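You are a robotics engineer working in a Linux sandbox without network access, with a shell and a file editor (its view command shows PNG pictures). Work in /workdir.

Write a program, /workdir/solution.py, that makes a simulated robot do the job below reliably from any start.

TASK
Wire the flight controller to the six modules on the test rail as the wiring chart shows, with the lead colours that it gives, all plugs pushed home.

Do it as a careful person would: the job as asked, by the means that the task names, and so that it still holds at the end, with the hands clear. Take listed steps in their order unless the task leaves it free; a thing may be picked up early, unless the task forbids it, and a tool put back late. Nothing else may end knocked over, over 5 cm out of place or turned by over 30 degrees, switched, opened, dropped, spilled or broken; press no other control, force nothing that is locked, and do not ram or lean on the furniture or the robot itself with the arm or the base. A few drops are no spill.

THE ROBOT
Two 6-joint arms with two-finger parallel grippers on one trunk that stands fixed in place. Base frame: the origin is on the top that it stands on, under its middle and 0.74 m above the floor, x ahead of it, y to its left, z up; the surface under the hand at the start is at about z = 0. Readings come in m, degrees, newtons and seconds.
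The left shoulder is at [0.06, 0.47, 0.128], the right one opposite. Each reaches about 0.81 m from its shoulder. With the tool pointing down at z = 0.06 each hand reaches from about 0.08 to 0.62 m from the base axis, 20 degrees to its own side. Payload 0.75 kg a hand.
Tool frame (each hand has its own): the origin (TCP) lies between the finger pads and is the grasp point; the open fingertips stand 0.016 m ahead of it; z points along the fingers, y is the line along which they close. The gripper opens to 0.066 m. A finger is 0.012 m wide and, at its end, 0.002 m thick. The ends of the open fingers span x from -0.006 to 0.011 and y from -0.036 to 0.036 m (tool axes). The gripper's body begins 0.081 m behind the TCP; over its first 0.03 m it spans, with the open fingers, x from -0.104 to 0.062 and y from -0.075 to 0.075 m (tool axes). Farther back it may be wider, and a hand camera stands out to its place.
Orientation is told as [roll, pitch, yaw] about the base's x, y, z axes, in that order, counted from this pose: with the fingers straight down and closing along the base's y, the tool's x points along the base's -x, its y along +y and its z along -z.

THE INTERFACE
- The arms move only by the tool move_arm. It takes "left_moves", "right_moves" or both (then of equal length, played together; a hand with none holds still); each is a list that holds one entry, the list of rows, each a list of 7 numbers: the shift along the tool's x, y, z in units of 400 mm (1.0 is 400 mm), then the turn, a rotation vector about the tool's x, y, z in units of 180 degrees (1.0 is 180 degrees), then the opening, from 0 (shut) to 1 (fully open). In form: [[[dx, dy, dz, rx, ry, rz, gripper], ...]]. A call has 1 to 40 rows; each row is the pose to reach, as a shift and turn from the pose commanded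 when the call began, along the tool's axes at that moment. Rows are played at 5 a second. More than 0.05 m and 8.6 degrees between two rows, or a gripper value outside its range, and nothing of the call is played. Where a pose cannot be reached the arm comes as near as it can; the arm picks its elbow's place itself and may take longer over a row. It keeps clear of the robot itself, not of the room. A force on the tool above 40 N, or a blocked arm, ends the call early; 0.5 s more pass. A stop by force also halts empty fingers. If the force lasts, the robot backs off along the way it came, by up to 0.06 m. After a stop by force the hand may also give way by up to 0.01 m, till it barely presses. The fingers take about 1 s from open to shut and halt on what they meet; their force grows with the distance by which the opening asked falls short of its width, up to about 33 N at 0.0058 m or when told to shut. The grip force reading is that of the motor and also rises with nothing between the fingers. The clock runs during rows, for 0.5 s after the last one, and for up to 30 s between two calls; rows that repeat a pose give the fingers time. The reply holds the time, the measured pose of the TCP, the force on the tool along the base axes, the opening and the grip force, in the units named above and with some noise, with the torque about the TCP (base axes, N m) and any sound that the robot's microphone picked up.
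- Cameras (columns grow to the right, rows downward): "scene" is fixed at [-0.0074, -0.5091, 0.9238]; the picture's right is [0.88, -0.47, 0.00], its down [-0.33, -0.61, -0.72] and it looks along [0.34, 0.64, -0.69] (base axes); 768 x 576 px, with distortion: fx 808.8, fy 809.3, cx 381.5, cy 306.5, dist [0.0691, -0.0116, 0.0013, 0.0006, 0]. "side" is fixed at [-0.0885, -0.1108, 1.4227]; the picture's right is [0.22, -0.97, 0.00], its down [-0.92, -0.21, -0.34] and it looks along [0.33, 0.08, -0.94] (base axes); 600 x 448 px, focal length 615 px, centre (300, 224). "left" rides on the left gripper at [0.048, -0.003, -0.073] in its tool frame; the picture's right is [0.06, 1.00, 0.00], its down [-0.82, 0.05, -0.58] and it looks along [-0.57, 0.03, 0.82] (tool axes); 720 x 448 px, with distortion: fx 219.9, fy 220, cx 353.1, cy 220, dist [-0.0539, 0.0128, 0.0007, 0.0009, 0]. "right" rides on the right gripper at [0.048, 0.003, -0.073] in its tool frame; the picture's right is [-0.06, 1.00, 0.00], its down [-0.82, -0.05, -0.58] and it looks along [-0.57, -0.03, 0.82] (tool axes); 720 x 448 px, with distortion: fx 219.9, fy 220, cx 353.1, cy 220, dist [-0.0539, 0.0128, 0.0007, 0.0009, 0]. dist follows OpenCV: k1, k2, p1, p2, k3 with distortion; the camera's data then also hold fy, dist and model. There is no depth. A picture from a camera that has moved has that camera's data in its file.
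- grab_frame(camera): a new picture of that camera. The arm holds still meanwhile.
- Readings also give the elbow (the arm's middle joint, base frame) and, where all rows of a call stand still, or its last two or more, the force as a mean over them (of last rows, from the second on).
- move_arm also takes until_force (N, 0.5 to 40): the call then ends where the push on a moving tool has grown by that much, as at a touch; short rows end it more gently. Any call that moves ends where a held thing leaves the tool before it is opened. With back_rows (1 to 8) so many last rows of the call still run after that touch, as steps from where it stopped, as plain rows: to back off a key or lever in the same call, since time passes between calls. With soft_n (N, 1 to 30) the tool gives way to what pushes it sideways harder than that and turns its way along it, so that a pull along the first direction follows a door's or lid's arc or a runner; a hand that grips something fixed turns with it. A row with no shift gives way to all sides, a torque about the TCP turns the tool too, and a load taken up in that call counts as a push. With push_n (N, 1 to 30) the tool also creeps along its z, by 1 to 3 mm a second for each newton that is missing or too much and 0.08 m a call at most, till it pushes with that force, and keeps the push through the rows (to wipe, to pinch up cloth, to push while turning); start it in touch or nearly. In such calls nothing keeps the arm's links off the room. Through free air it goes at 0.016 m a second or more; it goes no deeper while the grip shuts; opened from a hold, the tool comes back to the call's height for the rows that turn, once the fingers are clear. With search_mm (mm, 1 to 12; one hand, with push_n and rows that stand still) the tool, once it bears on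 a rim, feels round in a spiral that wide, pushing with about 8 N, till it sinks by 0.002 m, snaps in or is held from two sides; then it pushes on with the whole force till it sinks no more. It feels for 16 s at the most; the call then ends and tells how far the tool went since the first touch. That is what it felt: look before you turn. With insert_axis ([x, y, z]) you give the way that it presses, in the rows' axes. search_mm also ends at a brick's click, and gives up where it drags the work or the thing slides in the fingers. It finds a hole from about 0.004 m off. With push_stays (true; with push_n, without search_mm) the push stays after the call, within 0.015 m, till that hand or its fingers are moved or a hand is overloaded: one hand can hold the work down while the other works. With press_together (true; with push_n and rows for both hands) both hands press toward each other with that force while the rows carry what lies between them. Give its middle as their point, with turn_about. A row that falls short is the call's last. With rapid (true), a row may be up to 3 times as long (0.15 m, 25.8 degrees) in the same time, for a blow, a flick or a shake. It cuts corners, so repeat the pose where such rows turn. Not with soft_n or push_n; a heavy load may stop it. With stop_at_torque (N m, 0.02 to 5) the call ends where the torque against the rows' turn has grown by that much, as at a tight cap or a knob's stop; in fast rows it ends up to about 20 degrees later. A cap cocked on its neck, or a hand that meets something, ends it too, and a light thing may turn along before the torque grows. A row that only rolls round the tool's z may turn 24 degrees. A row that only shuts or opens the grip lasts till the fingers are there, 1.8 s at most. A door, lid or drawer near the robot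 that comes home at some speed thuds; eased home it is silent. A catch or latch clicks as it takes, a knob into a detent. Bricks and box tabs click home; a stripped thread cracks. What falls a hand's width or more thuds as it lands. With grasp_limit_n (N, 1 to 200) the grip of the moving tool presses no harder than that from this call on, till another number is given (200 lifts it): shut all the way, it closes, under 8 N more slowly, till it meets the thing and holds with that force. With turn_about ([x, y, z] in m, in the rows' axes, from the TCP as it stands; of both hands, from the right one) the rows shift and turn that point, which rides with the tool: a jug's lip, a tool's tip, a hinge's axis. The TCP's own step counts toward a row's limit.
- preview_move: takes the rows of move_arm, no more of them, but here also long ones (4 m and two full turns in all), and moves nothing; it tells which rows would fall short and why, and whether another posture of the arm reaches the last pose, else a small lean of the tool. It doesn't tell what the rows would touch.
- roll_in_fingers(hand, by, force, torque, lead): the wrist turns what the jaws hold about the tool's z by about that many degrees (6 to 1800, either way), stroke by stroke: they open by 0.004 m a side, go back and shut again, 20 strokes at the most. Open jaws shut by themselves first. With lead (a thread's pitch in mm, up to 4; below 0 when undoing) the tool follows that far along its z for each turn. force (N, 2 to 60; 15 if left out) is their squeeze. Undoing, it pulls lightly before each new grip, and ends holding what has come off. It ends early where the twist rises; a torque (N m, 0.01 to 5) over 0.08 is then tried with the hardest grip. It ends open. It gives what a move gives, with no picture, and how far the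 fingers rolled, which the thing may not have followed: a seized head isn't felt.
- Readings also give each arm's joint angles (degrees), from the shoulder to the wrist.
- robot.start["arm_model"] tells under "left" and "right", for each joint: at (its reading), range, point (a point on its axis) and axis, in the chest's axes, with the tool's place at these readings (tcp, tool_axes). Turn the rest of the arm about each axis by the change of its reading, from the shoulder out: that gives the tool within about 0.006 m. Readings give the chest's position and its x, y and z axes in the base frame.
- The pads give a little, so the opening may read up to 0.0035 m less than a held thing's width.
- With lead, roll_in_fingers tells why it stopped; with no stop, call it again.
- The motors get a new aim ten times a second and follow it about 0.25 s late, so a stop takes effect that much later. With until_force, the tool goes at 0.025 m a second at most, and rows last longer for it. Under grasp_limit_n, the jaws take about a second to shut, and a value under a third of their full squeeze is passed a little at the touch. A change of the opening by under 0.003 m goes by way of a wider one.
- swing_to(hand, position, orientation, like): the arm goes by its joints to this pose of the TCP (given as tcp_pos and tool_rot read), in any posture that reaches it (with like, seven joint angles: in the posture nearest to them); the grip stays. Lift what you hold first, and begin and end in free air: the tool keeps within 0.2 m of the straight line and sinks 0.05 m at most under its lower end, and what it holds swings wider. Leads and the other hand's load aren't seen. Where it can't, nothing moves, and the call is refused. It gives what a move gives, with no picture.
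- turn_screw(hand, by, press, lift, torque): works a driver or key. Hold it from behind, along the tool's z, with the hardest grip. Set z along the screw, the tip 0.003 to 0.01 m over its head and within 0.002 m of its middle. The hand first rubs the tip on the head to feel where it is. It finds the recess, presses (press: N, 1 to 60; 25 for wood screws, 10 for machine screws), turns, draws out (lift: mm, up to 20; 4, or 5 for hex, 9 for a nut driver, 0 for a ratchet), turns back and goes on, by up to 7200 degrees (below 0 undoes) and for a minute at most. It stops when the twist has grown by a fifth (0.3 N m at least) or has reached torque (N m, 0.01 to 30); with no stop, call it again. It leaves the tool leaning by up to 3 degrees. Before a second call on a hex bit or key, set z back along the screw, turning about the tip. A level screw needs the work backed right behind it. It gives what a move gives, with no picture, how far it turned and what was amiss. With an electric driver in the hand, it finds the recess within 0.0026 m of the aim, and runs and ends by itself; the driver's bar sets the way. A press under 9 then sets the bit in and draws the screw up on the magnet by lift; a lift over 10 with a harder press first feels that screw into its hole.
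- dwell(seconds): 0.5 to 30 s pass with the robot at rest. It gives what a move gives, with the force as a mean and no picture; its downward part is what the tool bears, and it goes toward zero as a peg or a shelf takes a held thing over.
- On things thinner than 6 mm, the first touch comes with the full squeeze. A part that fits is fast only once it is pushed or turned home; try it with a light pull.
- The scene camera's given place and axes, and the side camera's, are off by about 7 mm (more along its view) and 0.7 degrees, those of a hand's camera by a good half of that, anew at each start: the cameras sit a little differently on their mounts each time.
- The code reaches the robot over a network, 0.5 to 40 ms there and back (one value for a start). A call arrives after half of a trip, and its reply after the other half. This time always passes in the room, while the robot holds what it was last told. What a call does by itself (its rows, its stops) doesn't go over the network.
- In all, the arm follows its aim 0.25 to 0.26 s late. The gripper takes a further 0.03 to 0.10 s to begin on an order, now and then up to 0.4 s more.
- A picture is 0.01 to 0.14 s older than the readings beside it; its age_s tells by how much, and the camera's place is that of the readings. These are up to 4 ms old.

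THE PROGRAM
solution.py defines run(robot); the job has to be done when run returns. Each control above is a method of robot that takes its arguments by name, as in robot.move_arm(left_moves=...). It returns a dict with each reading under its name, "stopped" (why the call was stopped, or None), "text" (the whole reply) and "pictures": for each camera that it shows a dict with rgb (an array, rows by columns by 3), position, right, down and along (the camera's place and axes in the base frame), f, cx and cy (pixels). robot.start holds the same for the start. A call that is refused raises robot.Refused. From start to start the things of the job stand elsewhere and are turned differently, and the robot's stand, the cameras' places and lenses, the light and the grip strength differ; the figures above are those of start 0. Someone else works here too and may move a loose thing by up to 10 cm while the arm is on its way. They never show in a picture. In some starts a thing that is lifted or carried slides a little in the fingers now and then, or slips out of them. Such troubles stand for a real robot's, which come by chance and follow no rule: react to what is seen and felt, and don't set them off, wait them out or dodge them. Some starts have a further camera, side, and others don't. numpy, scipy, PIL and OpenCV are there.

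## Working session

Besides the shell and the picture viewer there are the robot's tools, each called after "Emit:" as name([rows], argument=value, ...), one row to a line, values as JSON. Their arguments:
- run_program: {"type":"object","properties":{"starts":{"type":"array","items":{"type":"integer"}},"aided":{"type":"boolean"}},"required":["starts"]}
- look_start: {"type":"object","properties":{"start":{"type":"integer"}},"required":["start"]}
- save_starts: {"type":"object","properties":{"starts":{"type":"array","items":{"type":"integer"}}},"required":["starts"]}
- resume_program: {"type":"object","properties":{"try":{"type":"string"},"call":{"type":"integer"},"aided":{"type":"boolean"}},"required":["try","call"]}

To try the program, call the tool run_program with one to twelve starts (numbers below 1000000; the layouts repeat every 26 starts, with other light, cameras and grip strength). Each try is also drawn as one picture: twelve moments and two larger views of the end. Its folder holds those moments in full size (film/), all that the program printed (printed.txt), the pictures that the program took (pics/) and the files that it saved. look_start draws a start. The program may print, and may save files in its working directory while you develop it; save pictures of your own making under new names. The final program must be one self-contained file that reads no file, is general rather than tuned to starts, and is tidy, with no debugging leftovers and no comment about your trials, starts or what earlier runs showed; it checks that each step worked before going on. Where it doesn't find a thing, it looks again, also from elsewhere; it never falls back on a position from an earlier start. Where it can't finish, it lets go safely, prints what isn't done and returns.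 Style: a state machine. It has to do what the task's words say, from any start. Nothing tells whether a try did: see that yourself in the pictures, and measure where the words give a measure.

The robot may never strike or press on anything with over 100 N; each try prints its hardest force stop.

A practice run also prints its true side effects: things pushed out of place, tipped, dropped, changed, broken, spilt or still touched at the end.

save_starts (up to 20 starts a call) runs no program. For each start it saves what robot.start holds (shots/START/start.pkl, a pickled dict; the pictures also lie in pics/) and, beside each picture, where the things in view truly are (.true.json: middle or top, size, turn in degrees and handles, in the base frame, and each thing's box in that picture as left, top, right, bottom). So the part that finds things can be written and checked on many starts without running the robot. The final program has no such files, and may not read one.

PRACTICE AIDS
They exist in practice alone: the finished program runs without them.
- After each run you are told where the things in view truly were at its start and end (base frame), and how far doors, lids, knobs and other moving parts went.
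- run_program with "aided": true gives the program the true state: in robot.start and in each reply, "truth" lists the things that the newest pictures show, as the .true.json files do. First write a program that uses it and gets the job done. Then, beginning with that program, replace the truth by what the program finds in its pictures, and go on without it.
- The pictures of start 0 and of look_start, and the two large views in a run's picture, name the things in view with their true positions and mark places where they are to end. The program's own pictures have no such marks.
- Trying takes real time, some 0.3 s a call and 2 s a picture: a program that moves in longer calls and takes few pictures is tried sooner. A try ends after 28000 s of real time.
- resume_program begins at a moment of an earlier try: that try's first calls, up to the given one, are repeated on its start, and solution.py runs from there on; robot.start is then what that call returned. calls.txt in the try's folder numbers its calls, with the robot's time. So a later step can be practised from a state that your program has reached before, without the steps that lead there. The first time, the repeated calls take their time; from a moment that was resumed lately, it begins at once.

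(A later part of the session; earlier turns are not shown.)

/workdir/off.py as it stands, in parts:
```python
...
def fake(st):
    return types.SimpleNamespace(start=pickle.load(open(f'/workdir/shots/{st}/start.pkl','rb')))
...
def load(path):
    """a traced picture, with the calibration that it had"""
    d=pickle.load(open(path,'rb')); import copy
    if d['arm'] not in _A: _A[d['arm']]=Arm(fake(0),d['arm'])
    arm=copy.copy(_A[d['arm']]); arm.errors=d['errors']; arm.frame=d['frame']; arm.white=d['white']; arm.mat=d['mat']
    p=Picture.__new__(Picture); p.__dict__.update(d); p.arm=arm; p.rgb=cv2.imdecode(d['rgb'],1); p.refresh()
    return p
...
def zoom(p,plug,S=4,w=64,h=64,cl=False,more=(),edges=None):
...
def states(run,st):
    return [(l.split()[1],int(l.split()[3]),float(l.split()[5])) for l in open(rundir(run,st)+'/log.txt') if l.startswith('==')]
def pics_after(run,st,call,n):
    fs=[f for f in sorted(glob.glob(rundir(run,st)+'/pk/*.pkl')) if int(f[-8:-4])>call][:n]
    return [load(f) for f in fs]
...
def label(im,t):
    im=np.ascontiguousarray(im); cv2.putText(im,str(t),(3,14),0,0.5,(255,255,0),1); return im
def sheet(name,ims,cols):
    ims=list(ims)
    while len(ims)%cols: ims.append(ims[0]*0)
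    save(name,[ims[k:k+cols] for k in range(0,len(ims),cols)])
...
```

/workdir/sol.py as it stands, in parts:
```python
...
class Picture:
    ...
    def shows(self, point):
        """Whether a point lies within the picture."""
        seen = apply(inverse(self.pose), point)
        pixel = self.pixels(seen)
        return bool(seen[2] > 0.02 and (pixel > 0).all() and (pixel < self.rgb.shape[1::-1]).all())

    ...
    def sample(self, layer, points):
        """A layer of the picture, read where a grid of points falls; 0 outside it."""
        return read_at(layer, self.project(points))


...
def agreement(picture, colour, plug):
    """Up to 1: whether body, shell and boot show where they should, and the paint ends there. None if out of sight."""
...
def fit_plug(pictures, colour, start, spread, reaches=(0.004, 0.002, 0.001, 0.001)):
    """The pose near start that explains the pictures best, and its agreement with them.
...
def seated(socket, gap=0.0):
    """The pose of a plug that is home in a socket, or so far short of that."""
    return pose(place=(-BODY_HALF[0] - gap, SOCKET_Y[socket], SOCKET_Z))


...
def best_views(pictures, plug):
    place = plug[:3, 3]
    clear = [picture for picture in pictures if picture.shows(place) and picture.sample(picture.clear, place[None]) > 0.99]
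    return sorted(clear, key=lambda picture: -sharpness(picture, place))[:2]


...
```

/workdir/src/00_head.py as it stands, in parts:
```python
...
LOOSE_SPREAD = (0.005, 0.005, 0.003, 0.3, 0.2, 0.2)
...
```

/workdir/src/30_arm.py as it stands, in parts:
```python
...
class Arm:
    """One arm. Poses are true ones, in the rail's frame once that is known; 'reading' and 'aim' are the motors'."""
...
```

```bash
cd /workdir && cat src/55_colour.py src/60_plugs.py src/62_cables.py
```

```text
# --------------------------------------------------------------------------- colours

def ramp(value, low, high):
    return np.clip((value - low) / (high - low), 0, 1)


def tint(rgb):
    """Colour without brightness as a complex number: 0 for grey, its angle the hue."""
    rgb = np.asarray(rgb, np.float32) + 2
    red, green, blue = np.moveaxis(rgb / rgb.sum(-1, keepdims=True), -1, 0)
    return (red - (green + blue) / 2) + 1j * np.float32(0.866) * (green - blue)


def shades(picture):
    """For each pixel, how surely it shows each paint, something white or of metal, or something black."""
    if picture.layers is None:
        rgb = picture.rgb / picture.arm.white
        smooth = cv2.GaussianBlur(rgb, (0, 0), 0.5)
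        colour, light = tint(smooth), smooth.mean(2)
        mat = picture.arm.mat
        is_mat = (np.abs(colour - mat) < 0.45 * abs(mat)) * picture.clear
        coarse = [cv2.resize(layer, None, fx=1 / 8, fy=1 / 8, interpolation=cv2.INTER_AREA) for layer in (light * is_mat, is_mat)]
        near, weight = [cv2.GaussianBlur(layer, (0, 0), 1.5) + 0.02 * cv2.GaussianBlur(layer, (0, 0), 10) for layer in coarse]
        light = light / cv2.resize((near + 1e-3) / (weight + 1e-5), light.shape[::-1])
        layers = {}
        for name, (paint, spread) in PAINTS.items():
            share = (colour - 0.6 * mat) / (tint(paint) - 0.6 * mat)
            stray = np.abs(np.degrees(np.angle(share))) / spread
            layers[name] = ramp(np.abs(share), 0.25, 0.7) * ramp(stray, 1.3, 0.7) * ramp(light, 0.15, 0.3)
        grey = ramp((colour / mat).real, 0.9, 0.3)
        layers["white"] = ramp(light + 0.45 * grey, 1.25, 1.85) * ramp(np.abs(colour), 0.16, 0.09)
        layers["black"] = ramp(light, 0.75, 0.4) * ramp(np.abs(colour), 0.3, 0.15)
        picture.layers = {name: layer.astype(np.float32) for name, layer in layers.items()}
    return picture.layers


def learn_colours(arm):
    """The camera's colour cast from the brightest grey things behind the rail, and the tint of the bench."""
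    behind = grid((0.06, 0.25, 0.0), (0, -0.005, 0), (0.003, 0, 0.005), 100, 50)
    bench = grid((-0.02, 0.25, 0.0), (0, -0.005, 0), (-0.005, 0, 0), 100, 50)
    seen = [np.concatenate([picture.sample(picture.rgb, points)[picture.sample(picture.clear, points) > 0.99]
                            for picture in arm.survey]).astype(np.float32) for points in (behind, bench)]
    grey = seen[0][(np.abs(tint(seen[0])) < 0.1) & (seen[0].min(1) > 110) & (seen[0].max(1) < 250)]
    white = np.median(grey / grey.mean(1, keepdims=True), 0) if len(grey) else np.ones(3)
    arm.white = white.astype(np.float32)
    arm.mat = tint(np.median(seen[1], 0) / arm.white)
    trace("note", "colours", arm.white, arm.mat)  #dev


# --------------------------------------------------------------------------- plugs

def block(start, end, width, height, bevel):
    """Corners of a bevelled block that lies along x."""
    signs = np.array(list(itertools.product((-1, 1), repeat=3)))
    half = np.array([end - start, width, height]) / 2
    return np.concatenate([signs * (half - bevel * (1 - axis)) for axis in np.eye(3)]) + [(start + end) / 2, 0, 0]


def cone(start, end, first, last):
    angles = np.arange(10) * np.pi / 5
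    return np.array([(x, r * np.cos(a), r * np.sin(a)) for x, r in ((start, first), (end, last)) for a in angles])


PARTS = {"shell": block(0.009, TIP, 0.0102, 0.0053, 0.0004), "body": block(-0.010, 0.010, 0.014, 0.010, 0.0009),
         "boot": cone(-0.010, -TIP, 0.0029, 0.002), "stub": cone(-TIP, -0.024, 0.00175, 0.00175)}


class Outline:
    """The outline of one part of a plug in a picture."""

    def __init__(self, picture, plug, part):
        points = PARTS[part]
        pixels = picture.project(apply(plug, points))
        order = cv2.convexHull(pixels.astype(np.float32), returnPoints=False)[:, 0]
        self.part, self.points, self.pixels = part, points[order], pixels[order]
        along = np.roll(self.pixels, -1, 0) - self.pixels
        self.lengths = np.maximum(np.linalg.norm(along, axis=1), 1e-9)
        self.outward = along[:, ::-1] * [1, -1] / self.lengths[:, None]

    def depth(self, pixels):
        """How far pixels lie within it."""
        return ((self.pixels * self.outward).sum(1) - pixels @ self.outward.T).min(-1)

    def marks(self, spacing):
        """Points of the plug, spread evenly along the outline, with the way out at each."""
        ends = np.cumsum(self.lengths)
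        way = np.arange(spacing / 2, ends[-1], spacing)
        side = np.searchsorted(ends, way)
        share = ((ends[side] - way) / self.lengths[side])[:, None]
        return self.points[side] * share + np.roll(self.points, -1, 0)[side] * (1 - share), self.outward[side]


def outlines(picture, plug):
    """The outlines of a plug's parts, the farthest part first. A shell that is in the rail has none."""
    eye = apply(inverse(plug), picture.pose[:3, 3])[0]
    order = sorted(PARTS, key=lambda part: -max(PARTS[part][:, 0].min() - eye, eye - PARTS[part][:, 0].max()))
    sunk = on_rail(apply(plug, (TIP - 0.003, 0, 0)))
    return [Outline(picture, plug, part) for part in order if not (sunk and part == "shell")]


def shade_of(part, colour):
    return {"shell": "white", "boot": "black"}.get(part, colour)


def plug_edges(picture, colour, plug, reach):
    """Where the plug's outline truly shows, within reach pixels: points, ways out, pixels found, weights."""
    shapes, found = outlines(picture, plug), []
    steps = np.arange(-reach - 2, reach + 2.1, 0.5)
    for rank, shape in enumerate(shapes):
        points, outward = shape.marks(max(1.5, shape.lengths.sum() / 60))
        pixels = picture.project(apply(plug, points))
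        keep = np.ones(len(points), bool)
        if shape.part == "stub":
            keep = points[:, 0] > PARTS["stub"][:, 0].max() - 1e-5
        for other_rank, other in enumerate(shapes):
            alike = shade_of(other.part, colour) == shade_of(shape.part, colour)
            if other_rank > rank or (alike and other is not shape):
                keep &= other.depth(pixels + outward) < 0
        if not keep.any():
            continue
        points, outward = points[keep], outward[keep]
        lines = pixels[keep][:, None] + steps[:, None] * outward[:, None]
        shade = read_at(shades(picture)[shade_of(shape.part, colour)], lines)
        rgb = cv2.GaussianBlur(read_at(picture.rgb, lines).astype(np.float32), (5, 1), 1.0)
        slope = np.linalg.norm(rgb[:, 5:-3] - rgb[:, 3:-5], axis=2)
        drop = np.clip(shade[:, 1:-7] - shade[:, 7:-1], 0, 1)
        score = drop * slope / (1 + (steps[4:-4] / reach) ** 2)
        rows, best = np.arange(len(score)), np.clip(score.argmax(1), 1, score.shape[1] - 2)
        for _ in range(2):
            best = np.clip(best + slope[rows[:, None], best[:, None] + [-1, 0, 1]].argmax(1) - 1, 1, score.shape[1] - 2)
        offset = steps[4 + best] + 0.5 * np.array([vertex(*slope[k, b - 1:b + 2]) for k, b in enumerate(best)])
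        edge = pixels[keep] + offset[:, None] * outward
        weight = (ramp(drop[rows, best], 0.2, 0.7) * ramp(slope[rows, best], 4, 25)
                  * (read_at(picture.clear_inside, edge) > 0.99) * (0.5 if shape.part == "boot" else 1))
        found.append((points, outward, edge, weight))
    return [np.concatenate(column) for column in zip(*found)] if found else None


def agreement(picture, colour, plug):
    """Up to 1: whether body, shell and boot show where they should, and the paint ends there. None if out of sight."""
    shapes, layers = outlines(picture, plug), shades(picture)
    pixels = np.concatenate([shape.pixels for shape in shapes])
    low, high = pixels.min(0), pixels.max(0)
    size = np.linalg.norm(high - low)
    margin = 0.15 * size
    pixels = np.stack(np.meshgrid(*np.linspace(low - margin, high + margin, 44).T), -1).reshape(-1, 2)
    clear = read_at(picture.clear_inside, pixels) > 0.99
    depths = np.array([shape.depth(pixels) for shape in shapes])
    shown, weights = [], []
    for rank, shape in enumerate(shapes):
        inside = (depths[rank] > 0.01 * size) & (depths[rank + 1:] < -0.01 * size).all(0)
        if shape.part == "body":
            body = depths[rank]
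            if (inside & clear).sum() < 0.6 * max(inside.sum(), 1):
                return None
        if shape.part != "stub" and (inside & clear).sum() >= 3:
            shown.append(read_at(layers[shade_of(shape.part, colour)], pixels[inside & clear]).mean())
            weights.append({"body": 0.55, "shell": 0.3, "boot": 0.15}[shape.part])
    rim = clear & (body > -0.09 * size) & (depths.max(0) < -0.02 * size - 0.5)
    spill = read_at(layers[colour], pixels[rim]).mean() if rim.any() else 0
    return float(np.average(shown, weights=weights) - 0.7 * spill) if shown else None


def fit_plug(pictures, colour, start, spread, reaches=(0.004, 0.002, 0.001, 0.001)):
    """The pose near start that explains the pictures best, and its agreement with them.

    spread tells how far it may be off along and about the plug's own axes."""
    step, spread = np.zeros(6), np.asarray(spread)

    def plug(values):
        return start @ nudged(np.eye(4), values * spread)

    for reach in reaches:
        views = []
        for picture in pictures:
            scale = picture.focal[0] / np.linalg.norm((picture.pose - plug(step))[:3, 3])
            pixels = max(2, round(reach * scale))
            edges = picture.shows(plug(step)[:3, 3]) and plug_edges(picture, colour, plug(step), pixels)
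            if edges:
                views.append((picture, 0.25 * pixels, *edges))
        if not views:
            return start, 0.0
        tolerance = np.concatenate([np.full(len(view[2]), view[1]) for view in views])
        weight = np.concatenate([view[5] for view in views])

        def misses(values):
            trial = plug(values)
            return np.concatenate([((picture.project(apply(trial, points)) - edge) * outward).sum(1)
                                   for picture, _, points, outward, edge, _ in views])

        miss = misses(step)
        slopes = np.stack([misses(step + d) - miss for d in 1e-3 * np.eye(6)], 1) / 1e-3
        change = np.zeros(6)
        for slack in (3, 1.5, 1, 1):
            trust = weight / (1 + ((miss + slopes @ change) / (slack * tolerance)) ** 2) / (2 * tolerance) ** 2
            change = -np.linalg.solve((slopes.T * trust) @ slopes + np.eye(6), (slopes.T * trust) @ miss + step)
        step = step + change
    scores = [agreement(view[0], colour, plug(step)) for view in views]
    return plug(step), float(np.mean([score for score in scores if score is not None] or [0]))


def heading_of(plug):
    return bearing(plug[:2, 0])


def upright(plug):
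    """A plug is the same either way up: its pose with z upward."""
    return plug if plug[2, 2] >= 0 else plug @ pose(euler(180, 0, 0))


def roll_of(plug):
    return np.degrees(np.arctan2(upright(plug)[2, 1], upright(plug)[2, 2]))


def boot_of(plug):
    return apply(plug, (-TIP, 0, 0))


def in_socket(plug):
    tip = apply(plug, (TIP, 0, 0))
    return tip[0] > -0.001 and abs(tip[2] - SOCKET_Z) < 0.004 and np.abs(tip[1] - SOCKET_Y).min() < 0.004


def seated(socket, gap=0.0):
    """The pose of a plug that is home in a socket, or so far short of that."""
    return pose(place=(-BODY_HALF[0] - gap, SOCKET_Y[socket], SOCKET_Z))


# --------------------------------------------------------------------------- the leads on the bench

class Plan:
    """The bench from above, put together from pictures: a layer for each lead's colour and one for black."""

    def __init__(self, pictures, margin):
        self.pictures, self.margin, self.corner = pictures, margin, np.array([0.02, BENCH_END + 0.035]) + margin
        rows, columns = ((2 * self.corner + (BENCH_DEPTH, 0)) / (4 * PLAN_STEP)).astype(int)
        points = grid((*(self.corner - 1.5 * PLAN_STEP), PLAN_Z), (0, -4 * PLAN_STEP, 0), (-4 * PLAN_STEP, 0, 0), columns, rows)

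        def fine(layer):
            return cv2.resize(layer.astype(np.float32), None, fx=4, fy=4)

        names, total = (*LEADS, "black"), 1e-30
        layers = np.zeros((len(names), 4 * rows, 4 * columns), np.float32)
        for picture in pictures:
            where = fine(picture.project(points))
            weight = (read_at(picture.clear, where) > 0.99) * fine(sharpness(picture, points) ** 12)
            total = total + weight
            for layer, name in zip(layers, names):
                layer += weight * read_at(shades(picture)[name], where)
        self.layers = dict(zip(names, layers / total * fine(~on_rail(points, 0.008))))

    def at(self, layer, points):
        return read_at(layer, ((self.corner - np.asarray(points)[..., :2]) / PLAN_STEP)[..., ::-1])

    def peaks(self, layer, least, spacing):
        """The places where a layer is highest, the highest first."""
        peaks = (layer > least) & (layer >= cv2.dilate(layer, np.ones((round(spacing / PLAN_STEP),) * 2)))
        return (self.corner - PLAN_STEP * np.argwhere(peaks))[np.argsort(-layer[peaks])]

    def stuck_plugs(self, colour, sockets):
        """The plugs of a colour that stick in these sockets without being home."""
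        fits = [fit_plug(best_views(self.pictures, start), colour, start, LOOSE_SPREAD) for start in (seated(socket, 0.003) for socket in sockets)]
        return [upright(plug) for plug, score in fits if score > 0.6 and in_socket(plug)]

    def plugs(self, colour, taken):
        """The plugs of a colour that lie about, but for those at the taken places; the surest first."""
        places = self.peaks(cv2.GaussianBlur(self.layers[colour], (0, 0), 0.0045 / PLAN_STEP), 0.5, 0.013)
        probes = [(colour, 0.45, [(x, y, 0) for x in (-0.007, 0, 0.007) for y in (-0.004, 0.004)]),
                  ("white", 0.3, [(x, y, 0) for x in (0.013, 0.016) for y in (-0.003, 0.003)]),
                  ("black", 0.25, [(x, 0, 0) for x in (-0.0135, -0.016)]),
                  (colour, 0.15, [(x, 0, 0) for x in (-0.025, -0.030)]),
                  (colour, -0.4, [(x, y, 0) for x in (-0.008, 0.008) for y in (-0.013, 0.013)] + [(0.03, 0, 0)])]
        trials = np.array([pose(euler(0, 0, yaw)) @ pose(place=(x, y, 0))
                           for yaw in range(0, 360, 10) for x in (-0.008, -0.004, 0, 0.004) for y in (-0.007, -0.003, 0, 0.003, 0.007)])
        starts = []
        for place in places[places[:, 0] < self.margin][:40]:
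            place = np.r_[place, BODY_HALF[2]]
            scores = sum(weight * self.at(self.layers[name], (trials[:, :3, :3] @ np.transpose(spots)).transpose(0, 2, 1)
                                          + trials[:, None, :3, 3] + place).mean(1) for name, weight, spots in probes)
            for _ in range(2):
                best = scores.argmax()
                starts.append((scores[best], shifted(trials[best], place)))
                scores[np.linalg.norm(trials[:, :3, 3] - trials[best, :3, 3], axis=1) < 0.012] = 0
        found, taken = [], list(taken)
        for likeness, start in sorted(starts, key=lambda item: -item[0])[:8]:
            if likeness > 0.45 and all(np.linalg.norm(start[:3, 3] - place) > 0.009 for place in taken):
                views = best_views(self.pictures, start)
                plug, score = fit_plug(views, colour, start, LYING_SPREAD)
                if 0.3 < score < 0.8:
                    plug, score = fit_plug(views, colour, plug, LOOSE_SPREAD)
                if score > 0.55 and all(np.linalg.norm(plug[:3, 3] - place) > 0.009 for place in taken):
                    found.append((score, upright(plug))), taken.append(plug[:3, 3])
        trace("note", "plugs", colour, *[f"{show(plug)} {score:.2f};" for score, plug in found])  #dev
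        return [plug for _, plug in sorted(found, key=lambda item: -item[0])]

    def follow(self, colour, start, headings):
        """The likeliest course of a cable from a point on, a point for each step, and how plainly each step shows."""
        layer = cv2.GaussianBlur(self.layers[colour], (0, 0), 0.001 / PLAN_STEP)
        turns, headings = np.radians([-40, -25, -14, -6, 0, 6, 14, 25, 40]), np.radians(headings)
        courses, gains = np.tile(start[:2], (len(headings), 1, 1)), np.zeros((len(headings), 1))
        for _ in range(CABLE_STEPS):
            angles = headings[:, None] + turns
            steps = CABLE_STEP * np.stack([np.cos(angles), np.sin(angles)], -1)
            ends = courses[:, -1, None] + steps
            gain = sum(np.minimum(self.at(layer, ends - share * steps), 0.7) for share in (0, 0.5)) / 1.4 - 0.8 * turns ** 2
            order = np.argsort(-(gains.sum(1)[:, None] + gain).ravel())
            cells = np.c_[ends.reshape(-1, 2) / 0.0015, angles.ravel() / 0.15].round().astype(int) @ [1000003, 1009, 1]
            best = order[np.sort(np.unique(cells[order], return_index=True)[1])[:150]]
            courses, ends = courses[best // len(turns)], ends.reshape(-1, 1, 2)[best]
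            again = ((courses - ends) ** 2).sum(2).min(1) < 0.0035 ** 2
            courses, headings = np.concatenate([courses, ends], 1), angles.ravel()[best]
            gains = np.c_[gains[best // len(turns)], np.where(again, -0.2, gain.ravel()[best])]
        best = gains.sum(1).argmax()
        return courses[best], gains[best]

    def glimpse(self, colour):
        """The longest piece of a cable that shows on the bench; no points if there is none."""
        thin = cv2.morphologyEx(self.layers[colour], cv2.MORPH_TOPHAT, np.ones((7, 7)))
        places = self.peaks(cv2.GaussianBlur(thin, (0, 0), 0.002 / PLAN_STEP), 0.15, 0.06)
        pieces = [shown_part(*self.follow(colour, place, range(0, 360, 20))) for place in places[on_bench(places, self.margin)][:6]]
        piece = max(pieces, key=len, default=[])
        if len(piece) > 8:
            piece = shown_part(*self.follow(colour, piece[-4], [bearing(piece[-6] - piece[-4])]))
        return piece if len(piece) > 8 else np.zeros((0, 2))


def shown_part(course, gains):
    """A course as far as its cable shows without a long gap."""
    total = np.cumsum(np.minimum(gains, 0.6) - 0.25)
    lost = np.flatnonzero(np.maximum.accumulate(total) - total > 1.6)
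    return course[:1 + total[:lost[0] if len(lost) else None].argmax()]


def on_bench(points, margin=0.0):
    """Whether points lie on the part of the bench that serves for the work, or within a margin of it."""
    return (points[..., 0] > -BENCH_DEPTH - margin) & (points[..., 0] < margin - 0.01) & (np.abs(points[..., 1]) < BENCH_END + margin)


def best_views(pictures, plug):
    place = plug[:3, 3]
    clear = [picture for picture in pictures if picture.shows(place) and picture.sample(picture.clear, place[None]) > 0.99]
    return sorted(clear, key=lambda picture: -sharpness(picture, place))[:2]


def sharpness(picture, points):
    """How finely a picture shows the bench at these points; 1 from 0.25 m straight above."""
    return picture.pose[2, 3] / ((points - picture.pose[:3, 3]) ** 2).sum(-1) / 4


def plug_points(plug):
    return apply(plug, [(x, y, 0) for x in (-0.009, -0.003, 0.003, 0.009, 0.015) for y in (-0.005, 0, 0.005)])[:, :2]


def distances(these, those):
    """For each of these points the distance to the nearest of those."""
    return cdist(these[..., :2], those[..., :2]).min(1, initial=1.0)


class Lead:
    """What a plan tells of one lead. Its course runs from its first end, which is a loose one if any is in sight."""

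    def __init__(self, plan, colour, sockets, home):
        self.colour, self.sockets = colour, sorted(sockets, key=lambda socket: -SOCKET_Y[socket])
        self.open = [socket for socket in self.sockets if socket not in home]
        fixed, self.plugs = [seated(socket) for socket in sockets if socket in home], []
        if self.open:
            self.plugs = plan.stuck_plugs(colour, self.open)
            self.plugs = (self.plugs + plan.plugs(colour, [plug[:3, 3] for plug in fixed + self.plugs]))[:len(self.open)]
        self.ends = self.plugs + fixed
        self.course = self.trace_cable(plan)
        self.points = np.concatenate([self.course, *map(plug_points, self.ends)])
        self.showing = plan.at(plan.layers[colour], self.course) if len(self.course) else np.zeros(0)

    def trace_cable(self, plan):
        found = [plan.follow(self.colour, boot_of(end), [heading_of(end) + 180]) for end in self.ends]
        if len(found) < 2:
            return shown_part(*found[0]) if found else plan.glimpse(self.colour)
        ways = []
        for (course, gains), other, way in zip(found, self.ends[::-1], (1, -1)):
            misses = distances(course[-12:], boot_of(other)[None])
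            ways.append((gains.mean() - min(0.4, 6 * misses.min()), course[:len(course) - 11 + misses.argmin()][::way]))
        trace("note", "course", self.colour, *[round(way[0], 2) for way in ways])  #dev
        return max(ways, key=lambda way: way[0])[1]

    def winding(self):
        """Half turns of its cable once both plugs point at the rail: 1 or -1 without a curl, 1 if its first end is the left."""
        first, last = map(heading_of, self.ends)
        angles = np.unwrap(np.r_[first + 180, bearing(np.diff(self.course, axis=0)), last], period=360)
        return round((angles[-1] - angles[0] + first - last) / 180)

    def loop(self):
        """Points around the room that it takes once it is wired."""
        left, right = SOCKET_Y[self.sockets]
        half, y = CABLE_LENGTH / 2 - 0.005, np.linspace(right - 0.012, left + 0.012, 9)
        depth = np.sqrt(max(half ** 2 - (left - right) ** 2 / 4, 0) * np.maximum(1 - ((y - y.mean()) / (half + 0.01)) ** 2, 0))
        return np.c_[np.r_[0, boot_of(seated(0))[0] - depth, 0], np.r_[y[0], y, y[-1]]]
```

```bash
cd /workdir && grep -n "# verify blue 6\|# seated" runs/020_start52/log.txt | sed -n 20,34p | cut -c1-120; awk '/== scan call 850/,/== inspect/' runs/020_start52/log.txt | grep -v " mv \| pic " | cut -c1-200 | head -20
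cat > tmp/v1.py <<'EOF'
from off import *
ps=pics_after(20,52,850,11)
ims=[]
for p in ps:
    if p.shows(seated(6)[:3,3]): ims.append(label(zoom(p,seated(6),S=4,w=70,h=70),f'{p.sample(p.clear,seated(6)[None,:3,3])} {agreement(p,"blue",seated(6))}'))
sheet('a',ims,4)
EOF
PYTHONPATH=. python3 tmp/v1.py
```

```text
899:# seated [0.91 0.7 ] [False, False]
937:# seated [0.89 0.63] [False, False]
975:# seated [0.9  0.66] [False, False]
1015:# seated [0.89 0.66] [False, False]
1053:# seated [0.89 0.68] [False, False]
1090:# seated [0.88 0.67] [False, False]
1130:# seated [0.9  0.71] [False, False]
1193:# seated [0.92 0.9  0.67] [False, False]
1256:# seated [0.91 0.92 0.9  0.7 ] [False, False]
1294:# seated [0.92 0.91 0.91 0.64] [False, False]
1331:# seated [0.92 0.92 0.9  0.69] [False, False]
1368:# seated [0.92 0.91 0.9  0.68] [False, False]
1405:# seated [0.9  0.92 0.89 0.68] [False, False]
1442:# seated [0.92 0.93 0.9  0.69] [False, False]
1482:# seated [0.96 0.88 0.94 0.  ] [False, False]
== scan call 850 t 2697
# seated [0.96 0.88 0.94 0.  ] [False, False]
# verify blue 4 -0.5 0.87
# verify blue 6 0.0 0.0
# verify orange 5 -0.7 0.87
# verify orange 10 -0.8 0.79
# plugs white [-212.5 -213.2    5. ] [ 2.3 -1.7 54.4] 0.89; [-249.4 -147.2    5.3] [ 0.2 -3.8 56.3] 0.83;
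# course white 0.96 0.97
# plugs yellow
# plugs red [-235.2  -36.7    4.9] [  3.2  -0.2 -17.3] 0.91; [-436.7  -84.3    7.5] [  4.2  13.5 -71.4] 0.76;
# course red 0.01 0.38
# plugs green [-305.1 -127.5    4.9] [  0.7   1.4 -34.5] 0.86; [-235.6  -95.9    5. ] [ -0.6  -0.2 -31. ] 0.86;
# course green 0.96 0.96
# plugs blue [ -8.3 250.7   5.1] [-0.7  1.   0.7] 0.90;
# course blue 0.89 0.89
# course orange 0.88 0.91
# step blue: take blue 6 l 20  [[-10, 244], [-10, 245]]
# plugs white [-212.5 -213.2    5. ] [ 2.3 -1.7 54.4] 0.89; [-249.4 -147.2    5.1] [ 0.1 -1.4 55. ] 0.81;
# course white 0.96 0.96
# plugs yellow [  95.5 -250.9    5. ] [  0.1   0.5 -41.9] 0.90; [  92.3 -289.9    5. ] [ -0.2  -1.1 -40.1] 0.87;Traceback (most recent call last):
  File "/workdir/tmp/v1.py", line 1, in <module>
    from off import *
  File "/workdir/off.py", line 2, in <module>
    from sol import *
  File "/workdir/sol.py", line 6, in <module>
    import cv2
ModuleNotFoundError: No module named 'cv2'
```

View /workdir/tmp/a.png

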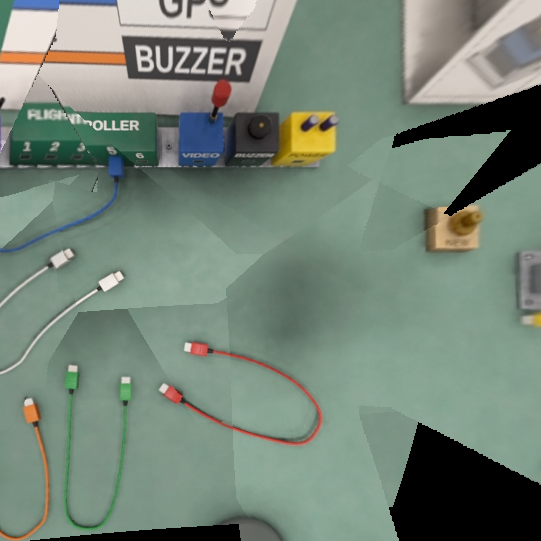

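```bash
cd /workdir && echo $PYTHONPATH; cat > py <<'EOF'
#!/bin/bash
cd /workdir; PYTHONPATH=/workdir:$PYTHONPATH exec python3 "$@"
EOF
chmod +x py; ./py tmp/v1.py
```

```text
(no output)
```

View /workdir/tmp/a.png

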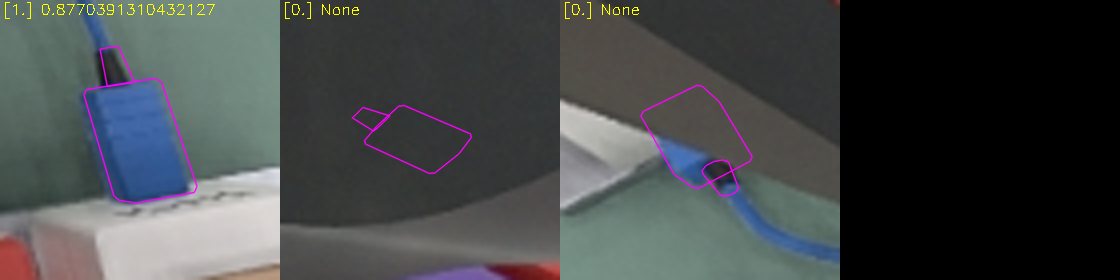

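```bash
cd /workdir && awk '/# step white: take white 9/,/# step white: take white 0/' runs/020_start30/log.txt | grep -v " pic \|# plugs\|# course" | sed -n 10,45p | cut -c1-330; awk '/== scan call 850/,/== scan call 883/' runs/020_start52/log.txt | grep -A8 "== inspect" | cut -c1-250
```

```text
658 mv l n2 [ -37.  -165.6   35.2] [  0.1 -19.8   7.5] e[ 2.6 -0.   4.6] F[-0.4 -1.2  2.3] op24.0 sq0.1  
659 mv l n2 [ -36.8 -165.4   30.1] [  0.1 -19.7   7.5] e[ 3.1 -0.7  4.6] F[ 0.1 -2.7  2.1] op24.0 sq0.1  
660 mv l n2 [ -36.8 -166.    23.3] [  0.  -19.6   7.8] e[ 3.6 -0.7  5.6] F[-1.7  0.7  1.4] op24.0 sq0.1  
661 mv l n1 [ -36.5 -166.7   20.1] [ -0.1 -19.7   7.9] e[ 3.7 -0.3  5.5] F[-0.3  0.4  2.8] op24.0 sq0.0  
662 mv l n1 [ -35.4 -166.3   19.2] [  0.  -20.    7.7] e[ 3.  -0.3  5.4] F[ 0.  -2.1  2.6] op24.0 sq0.1  
663 mv l n5 [ -35.6 -165.7   17.1] [  0.1 -20.    7.6] e[ 3.2 -0.9  7.5] F[ 2.1 -2.8  4.9] op12.9 sq33.1  
664 mv l n5 [ -36.8 -164.6   54.2] [  1.3 -19.4   7.5] e[ 4.  -4.4 27.8] F[ 0.9 -1.4 -3.3] op12.9 sq33.4  
# held [ 0.2  0.7 12.4] [ 179.9  -21.9 -179.9] 0.85
== carry call 665 t 2067
666 mv l n4 [ -55.4 -135.4   37.3] [ -0.9 -22.4   0.4] e[ 2.7 -1.1  3.6] F[ 0.4 -1.3  1.8] op12.9 sq33.2  
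667 mv l n2 [ -49.  -133.8   30.1] [  0.1 -21.8   0.1] e[ 3.6 -3.7  8. ] F[-3.9  5.5  0.1] op12.9 sq32.8  
# held [ 0.3  0.5 12.6] [ 180.   -17.9 -179.9] 0.8
== align call 668 t 2076
669 mv l n2 [ -40.1 -134.4   32.1] [  0.2 -17.7   0. ] e[ 3.5 -3.6  8.6] F[-5.2  6.2  0.4] op12.9 sq33.4  
670 mv l n2 [ -35.6 -136.    32.8] [  0.2 -17.6  -0.2] e[ 4.3 -2.2  8.8] F[-4.7  6.2  0. ] op12.9 sq32.9  
671 mv l n1 [ -30.8 -134.5   32.9] [  0.1 -17.7   0.2] e[ 4.2 -3.   9.1] F[-4.4  5.9  0.6] op12.9 sq33.3  
672 mv l n1 [ -27.1 -133.8   33. ] [ -0.1 -17.9   0.3] e[ 3.8 -3.4  9.2] F[-5.6  5.7 -0.1] op12.9 sq33.3  
673 mv l n1 [ -23.4 -135.7   33.2] [ -0.  -17.8  -0.1] e[ 3.5 -2.6  9.3] F[-4.8  6.6  0.2] op12.9 sq32.6  
# tip [-2.8 -0.3  0.1]
== insert call 673 t 2090
674 mv l n1 [ -22.7 -136.1   33.7] [ -0.1 -17.9  -0.1] e[ 6.6 -1.6  8.9] F[-5.5  4.8 -0.1] op12.9 sq33.6  
# touch [-2.1 -0.8  0.6]
675 mv l n2 [ -13.9 -136.6   34.1] [  0.7 -15.8  -0.7] e[-2.2 -1.   8.4] F[-0.5 -0.5  2.7] op12.9 sq33.1 {'push_n': 15, 'search_mm': 3} the left tool went since the first touch: [0.007, 0.0007, 0.0001] | heard: snap | stopped in row 2 (left hand): it sank and bears again, or is held from two sides
676 mv l n0 [ -14.  -136.7   33.9] [  0.8 -15.8  -0.7] e[0.1 0.1 0.2] F[-1.1  0.8  6.5] op12.9 sq33.1 {'swing': 1} 
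# in 9 left 20 [ 6.2 -1.3  0.2] True
677 mv l n4 [ -14.  -136.6   34.1] [  0.8 -15.8  -0.7] e[0.1 0.  0. ] F[-0.4 -0.2 -1. ] op21.6 sq0.1  
678 mv l n5 [ -19.3 -134.3   52.8] [  1.4 -15.5  -0.6] e[ 2.2 -5.1 27.1] F[ 0.1  0.5 -3.9] op21.6 sq0.1  
== scan call 678 t 2109
679 mv l n2 [ -19.3 -134.6  106.9] [  1.2 -15.6  -0.4] e[ 2.5 -1.3 26.5] F[-0.3 -0.3 -2.7] op21.6 sq0.0  
680 mv l n8 [-50.2 191.4 161.8] [ 0.1 14.6  0.2] e[-1.6 -0.2 11.1] F[ 6.7 -0.5  0.2] op65.0 sq0.1  
682 mv l n8 [-70.5 -99.9 152.1] [ 0.   2.5 -0.2] e[ 3.3 -0.6  8.6] F[-6.9  6.2 -2.6] op65.0 sq0.0  
684 mv l n4 [-169.4 -149.3  161.6] [ 0.2 14.7  0.2] e[ 1.3 -1.5  7.6] F[-5.5  7.9 -3.4] op65.0 sq0.1  
686 mv l n4 [-251.   -39.3  170.8] [-0.  24.8 -0.3] e[ 0.4 -0.   9.4] F[ 3.2 -4.9  1.3] op65.0 sq0.0  
688 mv l n5 [-149.   110.3  170.3] [ 0.2 20.2  0.3] e[-0.4  1.7  7.8] F[ 4.3 -1.1 -1. ] op65.0 sq0.1  
# seated [0.89 0.82 0.86 0.85 0.91] [False, False]
# step white: take white 0 l 20  [[-34, -121], [-10, 73]]
== inspect call 881 t 2772
882 mv l n17 [ 36.9  84.9 192.4] [  -3.3  -20.9 -150.9] e[ -61.1  155.1 -109.3] F[-8.9  3.4 -2.9] op24.2 sq0.1  
883 pic left
# near [ -9.6 244.2  19.6] [ 0.4 -1.  -0.7] 0.00; [ -9.6 244.2  19.6] [90.4 -1.  -0.7] 0.00;
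# SETBACK blue its plug isn't where it was
== scan call 883 t 2781
```

```bash
cd /workdir && awk '/== scan call 850/,/== scan call 916/' runs/020_start52/log.txt | grep " mv " | sed -n 11,26p | cut -c1-330; grep -n "^88[0-5]\|^ *88[0-5]" runs/020_start52/calls.txt | cut -c1-200; grep -h " mv " runs/020_*/log.txt | awk -F'e\\[' '{split($2,a,/[] ]+/); m=0; for(i=1;i<=4;i++){v=a[i]+0; if(v<0)v=-v; if(v>m)m=v}; if(m>40) print}' | cut -c1-220 | head -20
```

```text
870 mv l n3 [-110.5  237.1  127.7] [   0.6  -19.4 -175.6] e[  80.4 -365.9  -71.2] F[ 1.3 -0.8  0.3] op66.0 sq0.1  
872 mv l n4 [-110.7  237.9  127.9] [   0.4  -19.5 -175.6] e[  71.2 -416.3  -72.7] F[-2.6  0.1 -1. ] op66.0 sq0.1  
874 mv l n13 [ 38.1 -33.8 213.1] [   0.1    6.7 -165.5] e[-173.6  359.3  -42. ] F[-1.4  1.9  0. ] op66.0 sq0.0  
876 mv l n4 [-87.6 -35.8 233.6] [  -2.7   -9.9 -164.1] e[ 84.2 331.4 -57. ] F[ 8.5 -6.9  3.3] op66.0 sq0.1  
878 mv l n11 [-132.8  183.2  232.5] [  0.  -18.7 172.7] e[ 107.2 -323.7  -62.2] F[ 4.2 -0.7  0.6] op66.0 sq0.0  
880 mv l n8 [-133.3  183.6  232.7] [  0.  -18.7 172.6] e[ -64.7 -425.4  -71.7] F[ 5.8 -1.8  0. ] op66.0 sq0.1  
882 mv l n17 [ 36.9  84.9 192.4] [  -3.3  -20.9 -150.9] e[ -61.1  155.1 -109.3] F[-8.9  3.4 -2.9] op24.2 sq0.1  
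884 mv l n7 [ 43.1 143.7 253.4] [  -3.3   13.9 -153.2] e[-93.9  46.1 -98.4] F[ 7.9 -3.1  3.4] op66.0 sq0.1  
886 mv l n8 [-69.4 411.  267.8] [  -4.4    2.3 -151.9] e[  -2.6 -504.1 -111.5] F[5.2 2.4 2.2] op66.0 sq0.0  
888 mv l n4 [-69.5 410.9 267.9] [  -4.4    2.3 -151.9] e[-104.1 -560.9 -109.5] F[5.6 2.3 2.8] op66.0 sq0.1  
890 mv l n4 [ 45.4 352.2 253.1] [  -4.    12.6 -152.5] e[-297.5 -394.5  -82.7] F[-6.  -0.8 -2.2] op66.0 sq0.1  
892 mv l n5 [ 46.3 172.3 280.7] [  -4.9    8.1 -152.1] e[-206.2  -64.8 -101.8] F[-9.   2.8 -4.6] op66.0 sq0.1  
894 mv l n8 [  3.   87.6 245.7] [  -5.1  -15.9 -148.1] e[ -35.   123.6 -168.5] F[-2.2  0.7 -0.5] op66.0 sq0.1  
896 mv l n3 [-30.7 152.8 240.8] [  -5.8  -17.1 -147.8] e[  -0.3  -13.5 -163.2] F[ 9.1 -2.4  2.8] op66.0 sq0.1  
898 mv l n3 [-72.8 236.1 250.6] [  -4.8  -17.9 -150.4] e[  42.2 -186.3 -170.5] F[6.5 0.1 2.5] op66.0 sq0.0  
900 mv l n3 [-112.8  317.9  243.2] [  -3.5  -16.6 -151.1] e[  81.  -354.3 -178.1] F[6.3 0.5 3.2] op66.0 sq0.0  
880:880 1233.9 s move_arm
881:881 1233.9 s grab_frame
882:882 1242.6 s move_arm
883:883 1242.7 s grab_frame
884:884 1244.7 s move_arm
885:885 1244.7 s grab_frame
862 mv l n24 [-168.4   90.9  166.1] [  7.6 -20.  158.4] e[142.2 131.  -87.3] F[ 1.8 -1.  -1.6] op66.0 sq0.0  
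864 mv l n24 [-142.5  169.8  159.1] [-11.6   9.6 -45.6] e[120.  -28.9 -76.1] F[ 3.4 -1.5  0. ] op66.0 sq0.0  
866 mv l n24 [-110.6  231.9  127.8] [   1.3  -19.5 -175.7] e[  76.7 -178.8  -72.7] F[-4.9  0.5 -1.6] op66.0 sq0.0  
868 mv l n3 [-111.  234.  128.] [   1.1  -19.5 -175.6] e[  80.8 -272.9  -70. ] F[-3.6  0.7 -1.2] op66.0 sq0.0  
870 mv l n3 [-110.5  237.1  127.7] [   0.6  -19.4 -175.6] e[  80.4 -365.9  -71.2] F[ 1.3 -0.8  0.3] op66.0 sq0.1  
872 mv l n4 [-110.7  237.9  127.9] [   0.4  -19.5 -175.6] e[  71.2 -416.3  -72.7] F[-2.6  0.1 -1. ] op66.0 sq0.1  
874 mv l n13 [ 38.1 -33.8 213.1] [   0.1    6.7 -165.5] e[-173.6  359.3  -42. ] F[-1.4  1.9  0. ] op66.0 sq0.0  
876 mv l n4 [-87.6 -35.8 233.6] [  -2.7   -9.9 -164.1] e[ 84.2 331.4 -57. ] F[ 8.5 -6.9  3.3] op66.0 sq0.1  
878 mv l n11 [-132.8  183.2  232.5] [  0.  -18.7 172.7] e[ 107.2 -323.7  -62.2] F[ 4.2 -0.7  0.6] op66.0 sq0.0  
880 mv l n8 [-133.3  183.6  232.7] [  0.  -18.7 172.6] e[ -64.7 -425.4  -71.7] F[ 5.8 -1.8  0. ] op66.0 sq0.1  
882 mv l n17 [ 36.9  84.9 192.4] [  -3.3  -20.9 -150.9] e[ -61.1  155.1 -109.3] F[-8.9  3.4 -2.9] op24.2 sq0.1  
884 mv l n7 [ 43.1 143.7 253.4] [  -3.3   13.9 -153.2] e[-93.9  46.1 -98.4] F[ 7.9 -3.1  3.4] op66.0 sq0.1  
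886 mv l n8 [-69.4 411.  267.8] [  -4.4    2.3 -151.9] e[  -2.6 -504.1 -111.5] F[5.2 2.4 2.2] op66.0 sq0.0  
888 mv l n4 [-69.5 410.9 267.9] [  -4.4    2.3 -151.9] e[-104.1 -560.9 -109.5] F[5.6 2.3 2.8] op66.0 sq0.1  
890 mv l n4 [ 45.4 352.2 253.1] [  -4.    12.6 -152.5] e[-297.5 -394.5  -82.7] F[-6.  -0.8 -2.2] op66.0 sq0.1  
892 mv l n5 [ 46.3 172.3 280.7] [  -4.9    8.1 -152.1] e[-206.2  -64.8 -101.8] F[-9.   2.8 -4.6] op66.0 sq0.1  
894 mv l n8 [  3.   87.6 245.7] [  -5.1  -15.9 -148.1] e[ -35.   123.6 -168.5] F[-2.2  0.7 -0.5] op66.0 sq0.1  
896 mv l n3 [-30.7 152.8 240.8] [  -5.8  -17.1 -147.8] e[  -0.3  -13.5 -163.2] F[ 9.1 -2.4  2.8] op66.0 sq0.1  
898 mv l n3 [-72.8 236.1 250.6] [  -4.8  -17.9 -150.4] e[  42.2 -186.3 -170.5] F[6.5 0.1 2.5] op66.0 sq0.0  
900 mv l n3 [-112.8  317.9  243.2] [  -3.5  -16.6 -151.1] e[  81.  -354.3 -178.1] F[6.3 0.5 3.2] op66.0 sq0.0  
```

```bash
cd /workdir && awk '/== scan call 826/,/== scan call 883/' runs/020_start52/log.txt | grep " mv \|# step\|==" | sed -n 7,32p | cut -c1-250; for f in runs/020_*/log.txt; do echo $f $(grep " mv " $f | awk -F'e\\[' '{split($2,a,/[] ]+/); m=0; for(i=1;i<=4;i++){v=a[i]+0; if(v<0)v=-v; if(v>m)m=v}; if(m>40) n++} END {print n+0}'); done; ./py -c "
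from off import *
a=Arm(fake(0),'left'); print(np.degrees(a.limits).round(), a.used, a.axes.round(2), np.degrees(a.joints).round())
d=pickle.load(open('runs/020_start52/pk/0852.pkl','rb')) if os.path.exists('runs/020_start52/pk/0852.pkl') else None
for f in sorted(glob.glob('runs/020_start52/pk/08[3-7]*.pkl')): print(f[-8:-4], np.degrees(pickle.load(open(f,'rb'))['joints']).round())
"
```

```text
836 mv l n5 [-150.   108.   171.9] [ 0.  20.2  0.1] e[-1.2  2.9  7.1] F[ 3.5 -2.  -0.1] op65.6 sq0.1  
# step yellow: lift white l yaw -108 to 60 [[-166, -61], [-328, -317], [-225, -137]]
== pinch call 837 t 2640
838 mv l n19 [-166.9  -61.9   45.8] [  -0.2   -0.  -108.2] e[ 1.6 -1.9  1.6] F[ 1.  -0.3  1.3] op15.7 sq0.0  
840 mv l n3 [-166.2  -63.3   35.2] [  -0.2    0.1 -108.3] e[ 1.6 -1.4  1.7] F[-0.4  0.3  2.2] op15.7 sq0.0  
841 mv l n3 [-165.5  -62.9   22.8] [  -0.     0.1 -108.2] e[ 1.1 -2.1  2.4] F[0.6 0.3 2. ] op15.7 sq0.0  
842 mv l n2 [-165.3  -63.4   16.1] [   0.1    0.1 -108.2] e[ 1.1 -1.8  1.7] F[ 1.  -1.   1.9] op15.7 sq0.1  
843 mv l n1 [-165.3  -63.5   16. ] [   0.1    0.1 -108.3] e[ 3.8 -4.2  9.3] F[-0.9 -0.8 -1.5] op15.7 sq0.0  
844 mv l n5 [-165.1  -63.6   16.2] [   0.1    0.1 -108. ] e[ 3.6 -4.1  9.1] F[ 0.1  0.3 -0.8] op2.3 sq22.7  
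== hoist call 845 t 2660
846 mv l n18 [-214.8   26.9  254.8] [   0.2   -0.3 -108.4] e[-0.7  1.6 11. ] F[ 1.1 -0.6 -2.8] op2.1 sq23.2  
847 mv l n20 [-236.4 -153.5  251.6] [  3.1   4.  150.2] e[-0.7 -1.2  7.1] F[-2.   6.6 -3.7] op1.9 sq22.9  
848 mv l n28 [-331.2 -314.9   21.2] [ 12.    8.9 151.2] e[-0.4 -2.8  4.6] F[0.  0.4 2.7] op1.8 sq23.2  
849 mv l n4 [-331.  -314.8   19.2] [ 12.    9.1 151.2] e[-0.6 -2.9  6.7] F[-0.2 -1.6  2.1] op21.8 sq0.0  
850 mv l n4 [-332.5 -308.8   36.3] [ 11.7   8.5 151.3] e[ 0.2 -3.  23.3] F[  1.4 -10.2  -2.1] op21.8 sq0.0  
== scan call 850 t 2697
851 mv l n2 [-332.  -309.9  108. ] [ 11.9   8.7 151.5] e[-0.9 -2.8 27.4] F[ 0.  -2.7 -4. ] op21.8 sq0.0  
852 mv l n13 [-70.3 157.3 167.1] [ -0.1   0.4 169.9] e[14.4 23.6  6.9] F[-4.7  2.6 -2.1] op66.0 sq0.0  
854 mv l n7 [ -88.1 -121.7  145.6] [  1.8  -2.4 139. ] e[19.4 21.9  6.7] F[-5.2  5.6 -1.6] op66.0 sq0.0  
856 mv l n4 [-186.  -171.2  156.9] [ 11.   -8.8 128.3] e[16.1 23.3  7. ] F[-2.9  4.7 -0.8] op66.0 sq0.1  
858 mv l n4 [-261.4  -60.2  159.8] [ 16.4 -16.9 132.7] e[14.2 21.9 11.9] F[ 3.4 -5.8  0.5] op66.0 sq0.1  
860 mv l n5 [-168.3   89.9  165.8] [  8.  -19.9 158.1] e[12.5 24.5 10.1] F[ 5.  -2.7 -0.5] op66.0 sq0.0  
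862 mv l n24 [-168.4   90.9  166.1] [  7.6 -20.  158.4] e[142.2 131.  -87.3] F[ 1.8 -1.  -1.6] op66.0 sq0.0  
864 mv l n24 [-142.5  169.8  159.1] [-11.6   9.6 -45.6] e[120.  -28.9 -76.1] F[ 3.4 -1.5  0. ] op66.0 sq0.0  
866 mv l n24 [-110.6  231.9  127.8] [   1.3  -19.5 -175.7] e[  76.7 -178.8  -72.7] F[-4.9  0.5 -1.6] op66.0 sq0.0  
868 mv l n3 [-111.  234.  128.] [   1.1  -19.5 -175.6] e[  80.8 -272.9  -70. ] F[-3.6  0.7 -1.2] op66.0 sq0.0  
runs/020_start27/log.txt 0
runs/020_start30/log.txt 0
runs/020_start32/log.txt 0
runs/020_start34/log.txt 0
runs/020_start35/log.txt 0
runs/020_start52/log.txt 61
runs/020_start54/log.txt 0
runs/020_start71/log.txt 1
[[-175.  175.]
 [-104.   70.]
 [   2.  178.]
 [-175.  175.]
 [-105.  126.]
 [-175.  175.]] [0, 1, 3, 4, 5, 6] [[ 0.    0.   -1.  ]
 [ 0.33  0.94  0.  ]
 [ 0.33  0.94  0.  ]
 [-0.92  0.32 -0.22]
 [ 0.33  0.94  0.  ]
 [ 0.01 -0.    1.  ]] [ 19. -17.  94.  -0. 104.  19.]
0831 [46. 34. 54.  4. 95. 42.]
0833 [ 55.  35.  52.  14. 103.  53.]
0835 [51. 10. 92. 21. 96. 46.]
0837 [26.  4. 97. 10. 98. 22.]
0839 [ 53.  20.  99.   1.  63. -59.]
0845 [ 53.  23. 100.   1.  59. -58.]
0853 [  19.    2.   99.    1.   80. -175.]
0855 [  49.   36.   52.    4.   96. -175.]
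0857 [  58.   37.   49.   13.  103. -175.]
0859 [  55.   12.   91.   20.   94. -175.]
0861 [  30.    4.  100.   12.   97. -175.]
0863 [  30.    4.  100.   12.   97. -175.]
0865 [ 17.  -2. 106.   7.  91. -32.]
0867 [   5.    6.  103.    6.   91. -175.]
0869 [   5.    6.  104.    6.   91. -175.]
0871 [   4.    6.  103.    5.   91. -175.]
0873 [   4.    6.  103.    5.   91. -175.]
0875 [  36.   50.   12.   -4.  115. -136.]
0877 [  40.   26.   52.    9.  111. -126.]
0879 [  16.    0.   90.    5.  109. -175.]
```

```bash
cd /workdir && grep "# seated\|# step\|pop\|snap\|== scan" runs/020_start30/log.txt | awk '/take white 9/{f=1} f' | cut -c1-110 | head -24; cat > tmp/v1.py <<'EOF'
from off import *
st=[s[1] for s in states(20,30) if s[0]=='scan' and s[1]>=678]
ims=[]
for c in st[:7]+[st[-1]]:
    ps=pics_after(20,30,c,5); p=best_views(ps,seated(9))[0]
    pl,sc=fit_plug([p],'white',seated(9),LOOSE_SPREAD)
    ims.append(label(zoom(p,seated(9),S=5,w=50,h=56),f'{c} {sc:.2f} {(pl[:3,3]-seated(9)[:3,3]).round(4)*1000}'))
c=[s[1] for s in states(20,30) if s[0]=='check'][-1]
for p in best_views(pics_after(20,30,c,6),seated(9)): ims.append(cv2.resize(zoom(p,seated(9),S=3,w=100,h=112),(250,280)))
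sheet('a',ims,5)
EOF
./py tmp/v1.py
```

```text
# step white: take white 9 l 20  [[-29, -165], [-10, -135]]
675 mv l n2 [ -13.9 -136.6   34.1] [  0.7 -15.8  -0.7] e[-2.2 -1.   8.4] F[-0.5 -0.5  2.7] op12.9 sq33.1 {'pus
== scan call 678 t 2109
# seated [0.89 0.82 0.86 0.85 0.91] [False, False]
# step white: take white 0 l 20  [[-34, -121], [-10, 73]]
712 mv l n2 [-16.4  71.3  35.9] [  0.4 -19.5  -0.2] e[ 0.5 -0.7  6.3] F[0.  0.5 0.5] op12.7 sq33.1 {'push_n': 
== scan call 715 t 2221
# seated [0.79 0.76 0.78 0.9  0.86 0.9 ] [False, False]
# step red: lift red l yaw -143 to 0 [[-366, -45], [-282, -200], [-75, -200]]
== scan call 736 t 2279
# seated [0.85 0.76 0.77 0.88 0.86 0.92] [False, False]
# step red: lift red l yaw -3 to 0 [[-349, -39], [-302, -212], [-75, -212]]
== scan call 757 t 2343
# seated [0.83 0.74 0.79 0.89 0.87 0.9 ] [False, False]
# step red: lift red l yaw -25 to 0 [[-333, -45], [-292, -212], [-62, -212]]
== scan call 778 t 2395
# seated [0.85 0.77 0.8  0.89 0.84 0.9 ] [False, False]
# step red: lift red l yaw -33 to 0 [[-318, -53], [-292, -212], [-62, -212]]
== scan call 799 t 2441
# seated [0.81 0.72 0.81 0.88 0.88 0.9 ] [False, False]
# step red: lift red l yaw -40 to 0 [[-303, -64], [-292, -200], [-62, -200]]
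== scan call 820 t 2482
# seated [0.85 0.79 0.78 0.89 0.85 0.9 ] [False, False]
# step red: lift red l yaw -50 to 0 [[-304, -160], [-292, -212], [-62, -212]]
```

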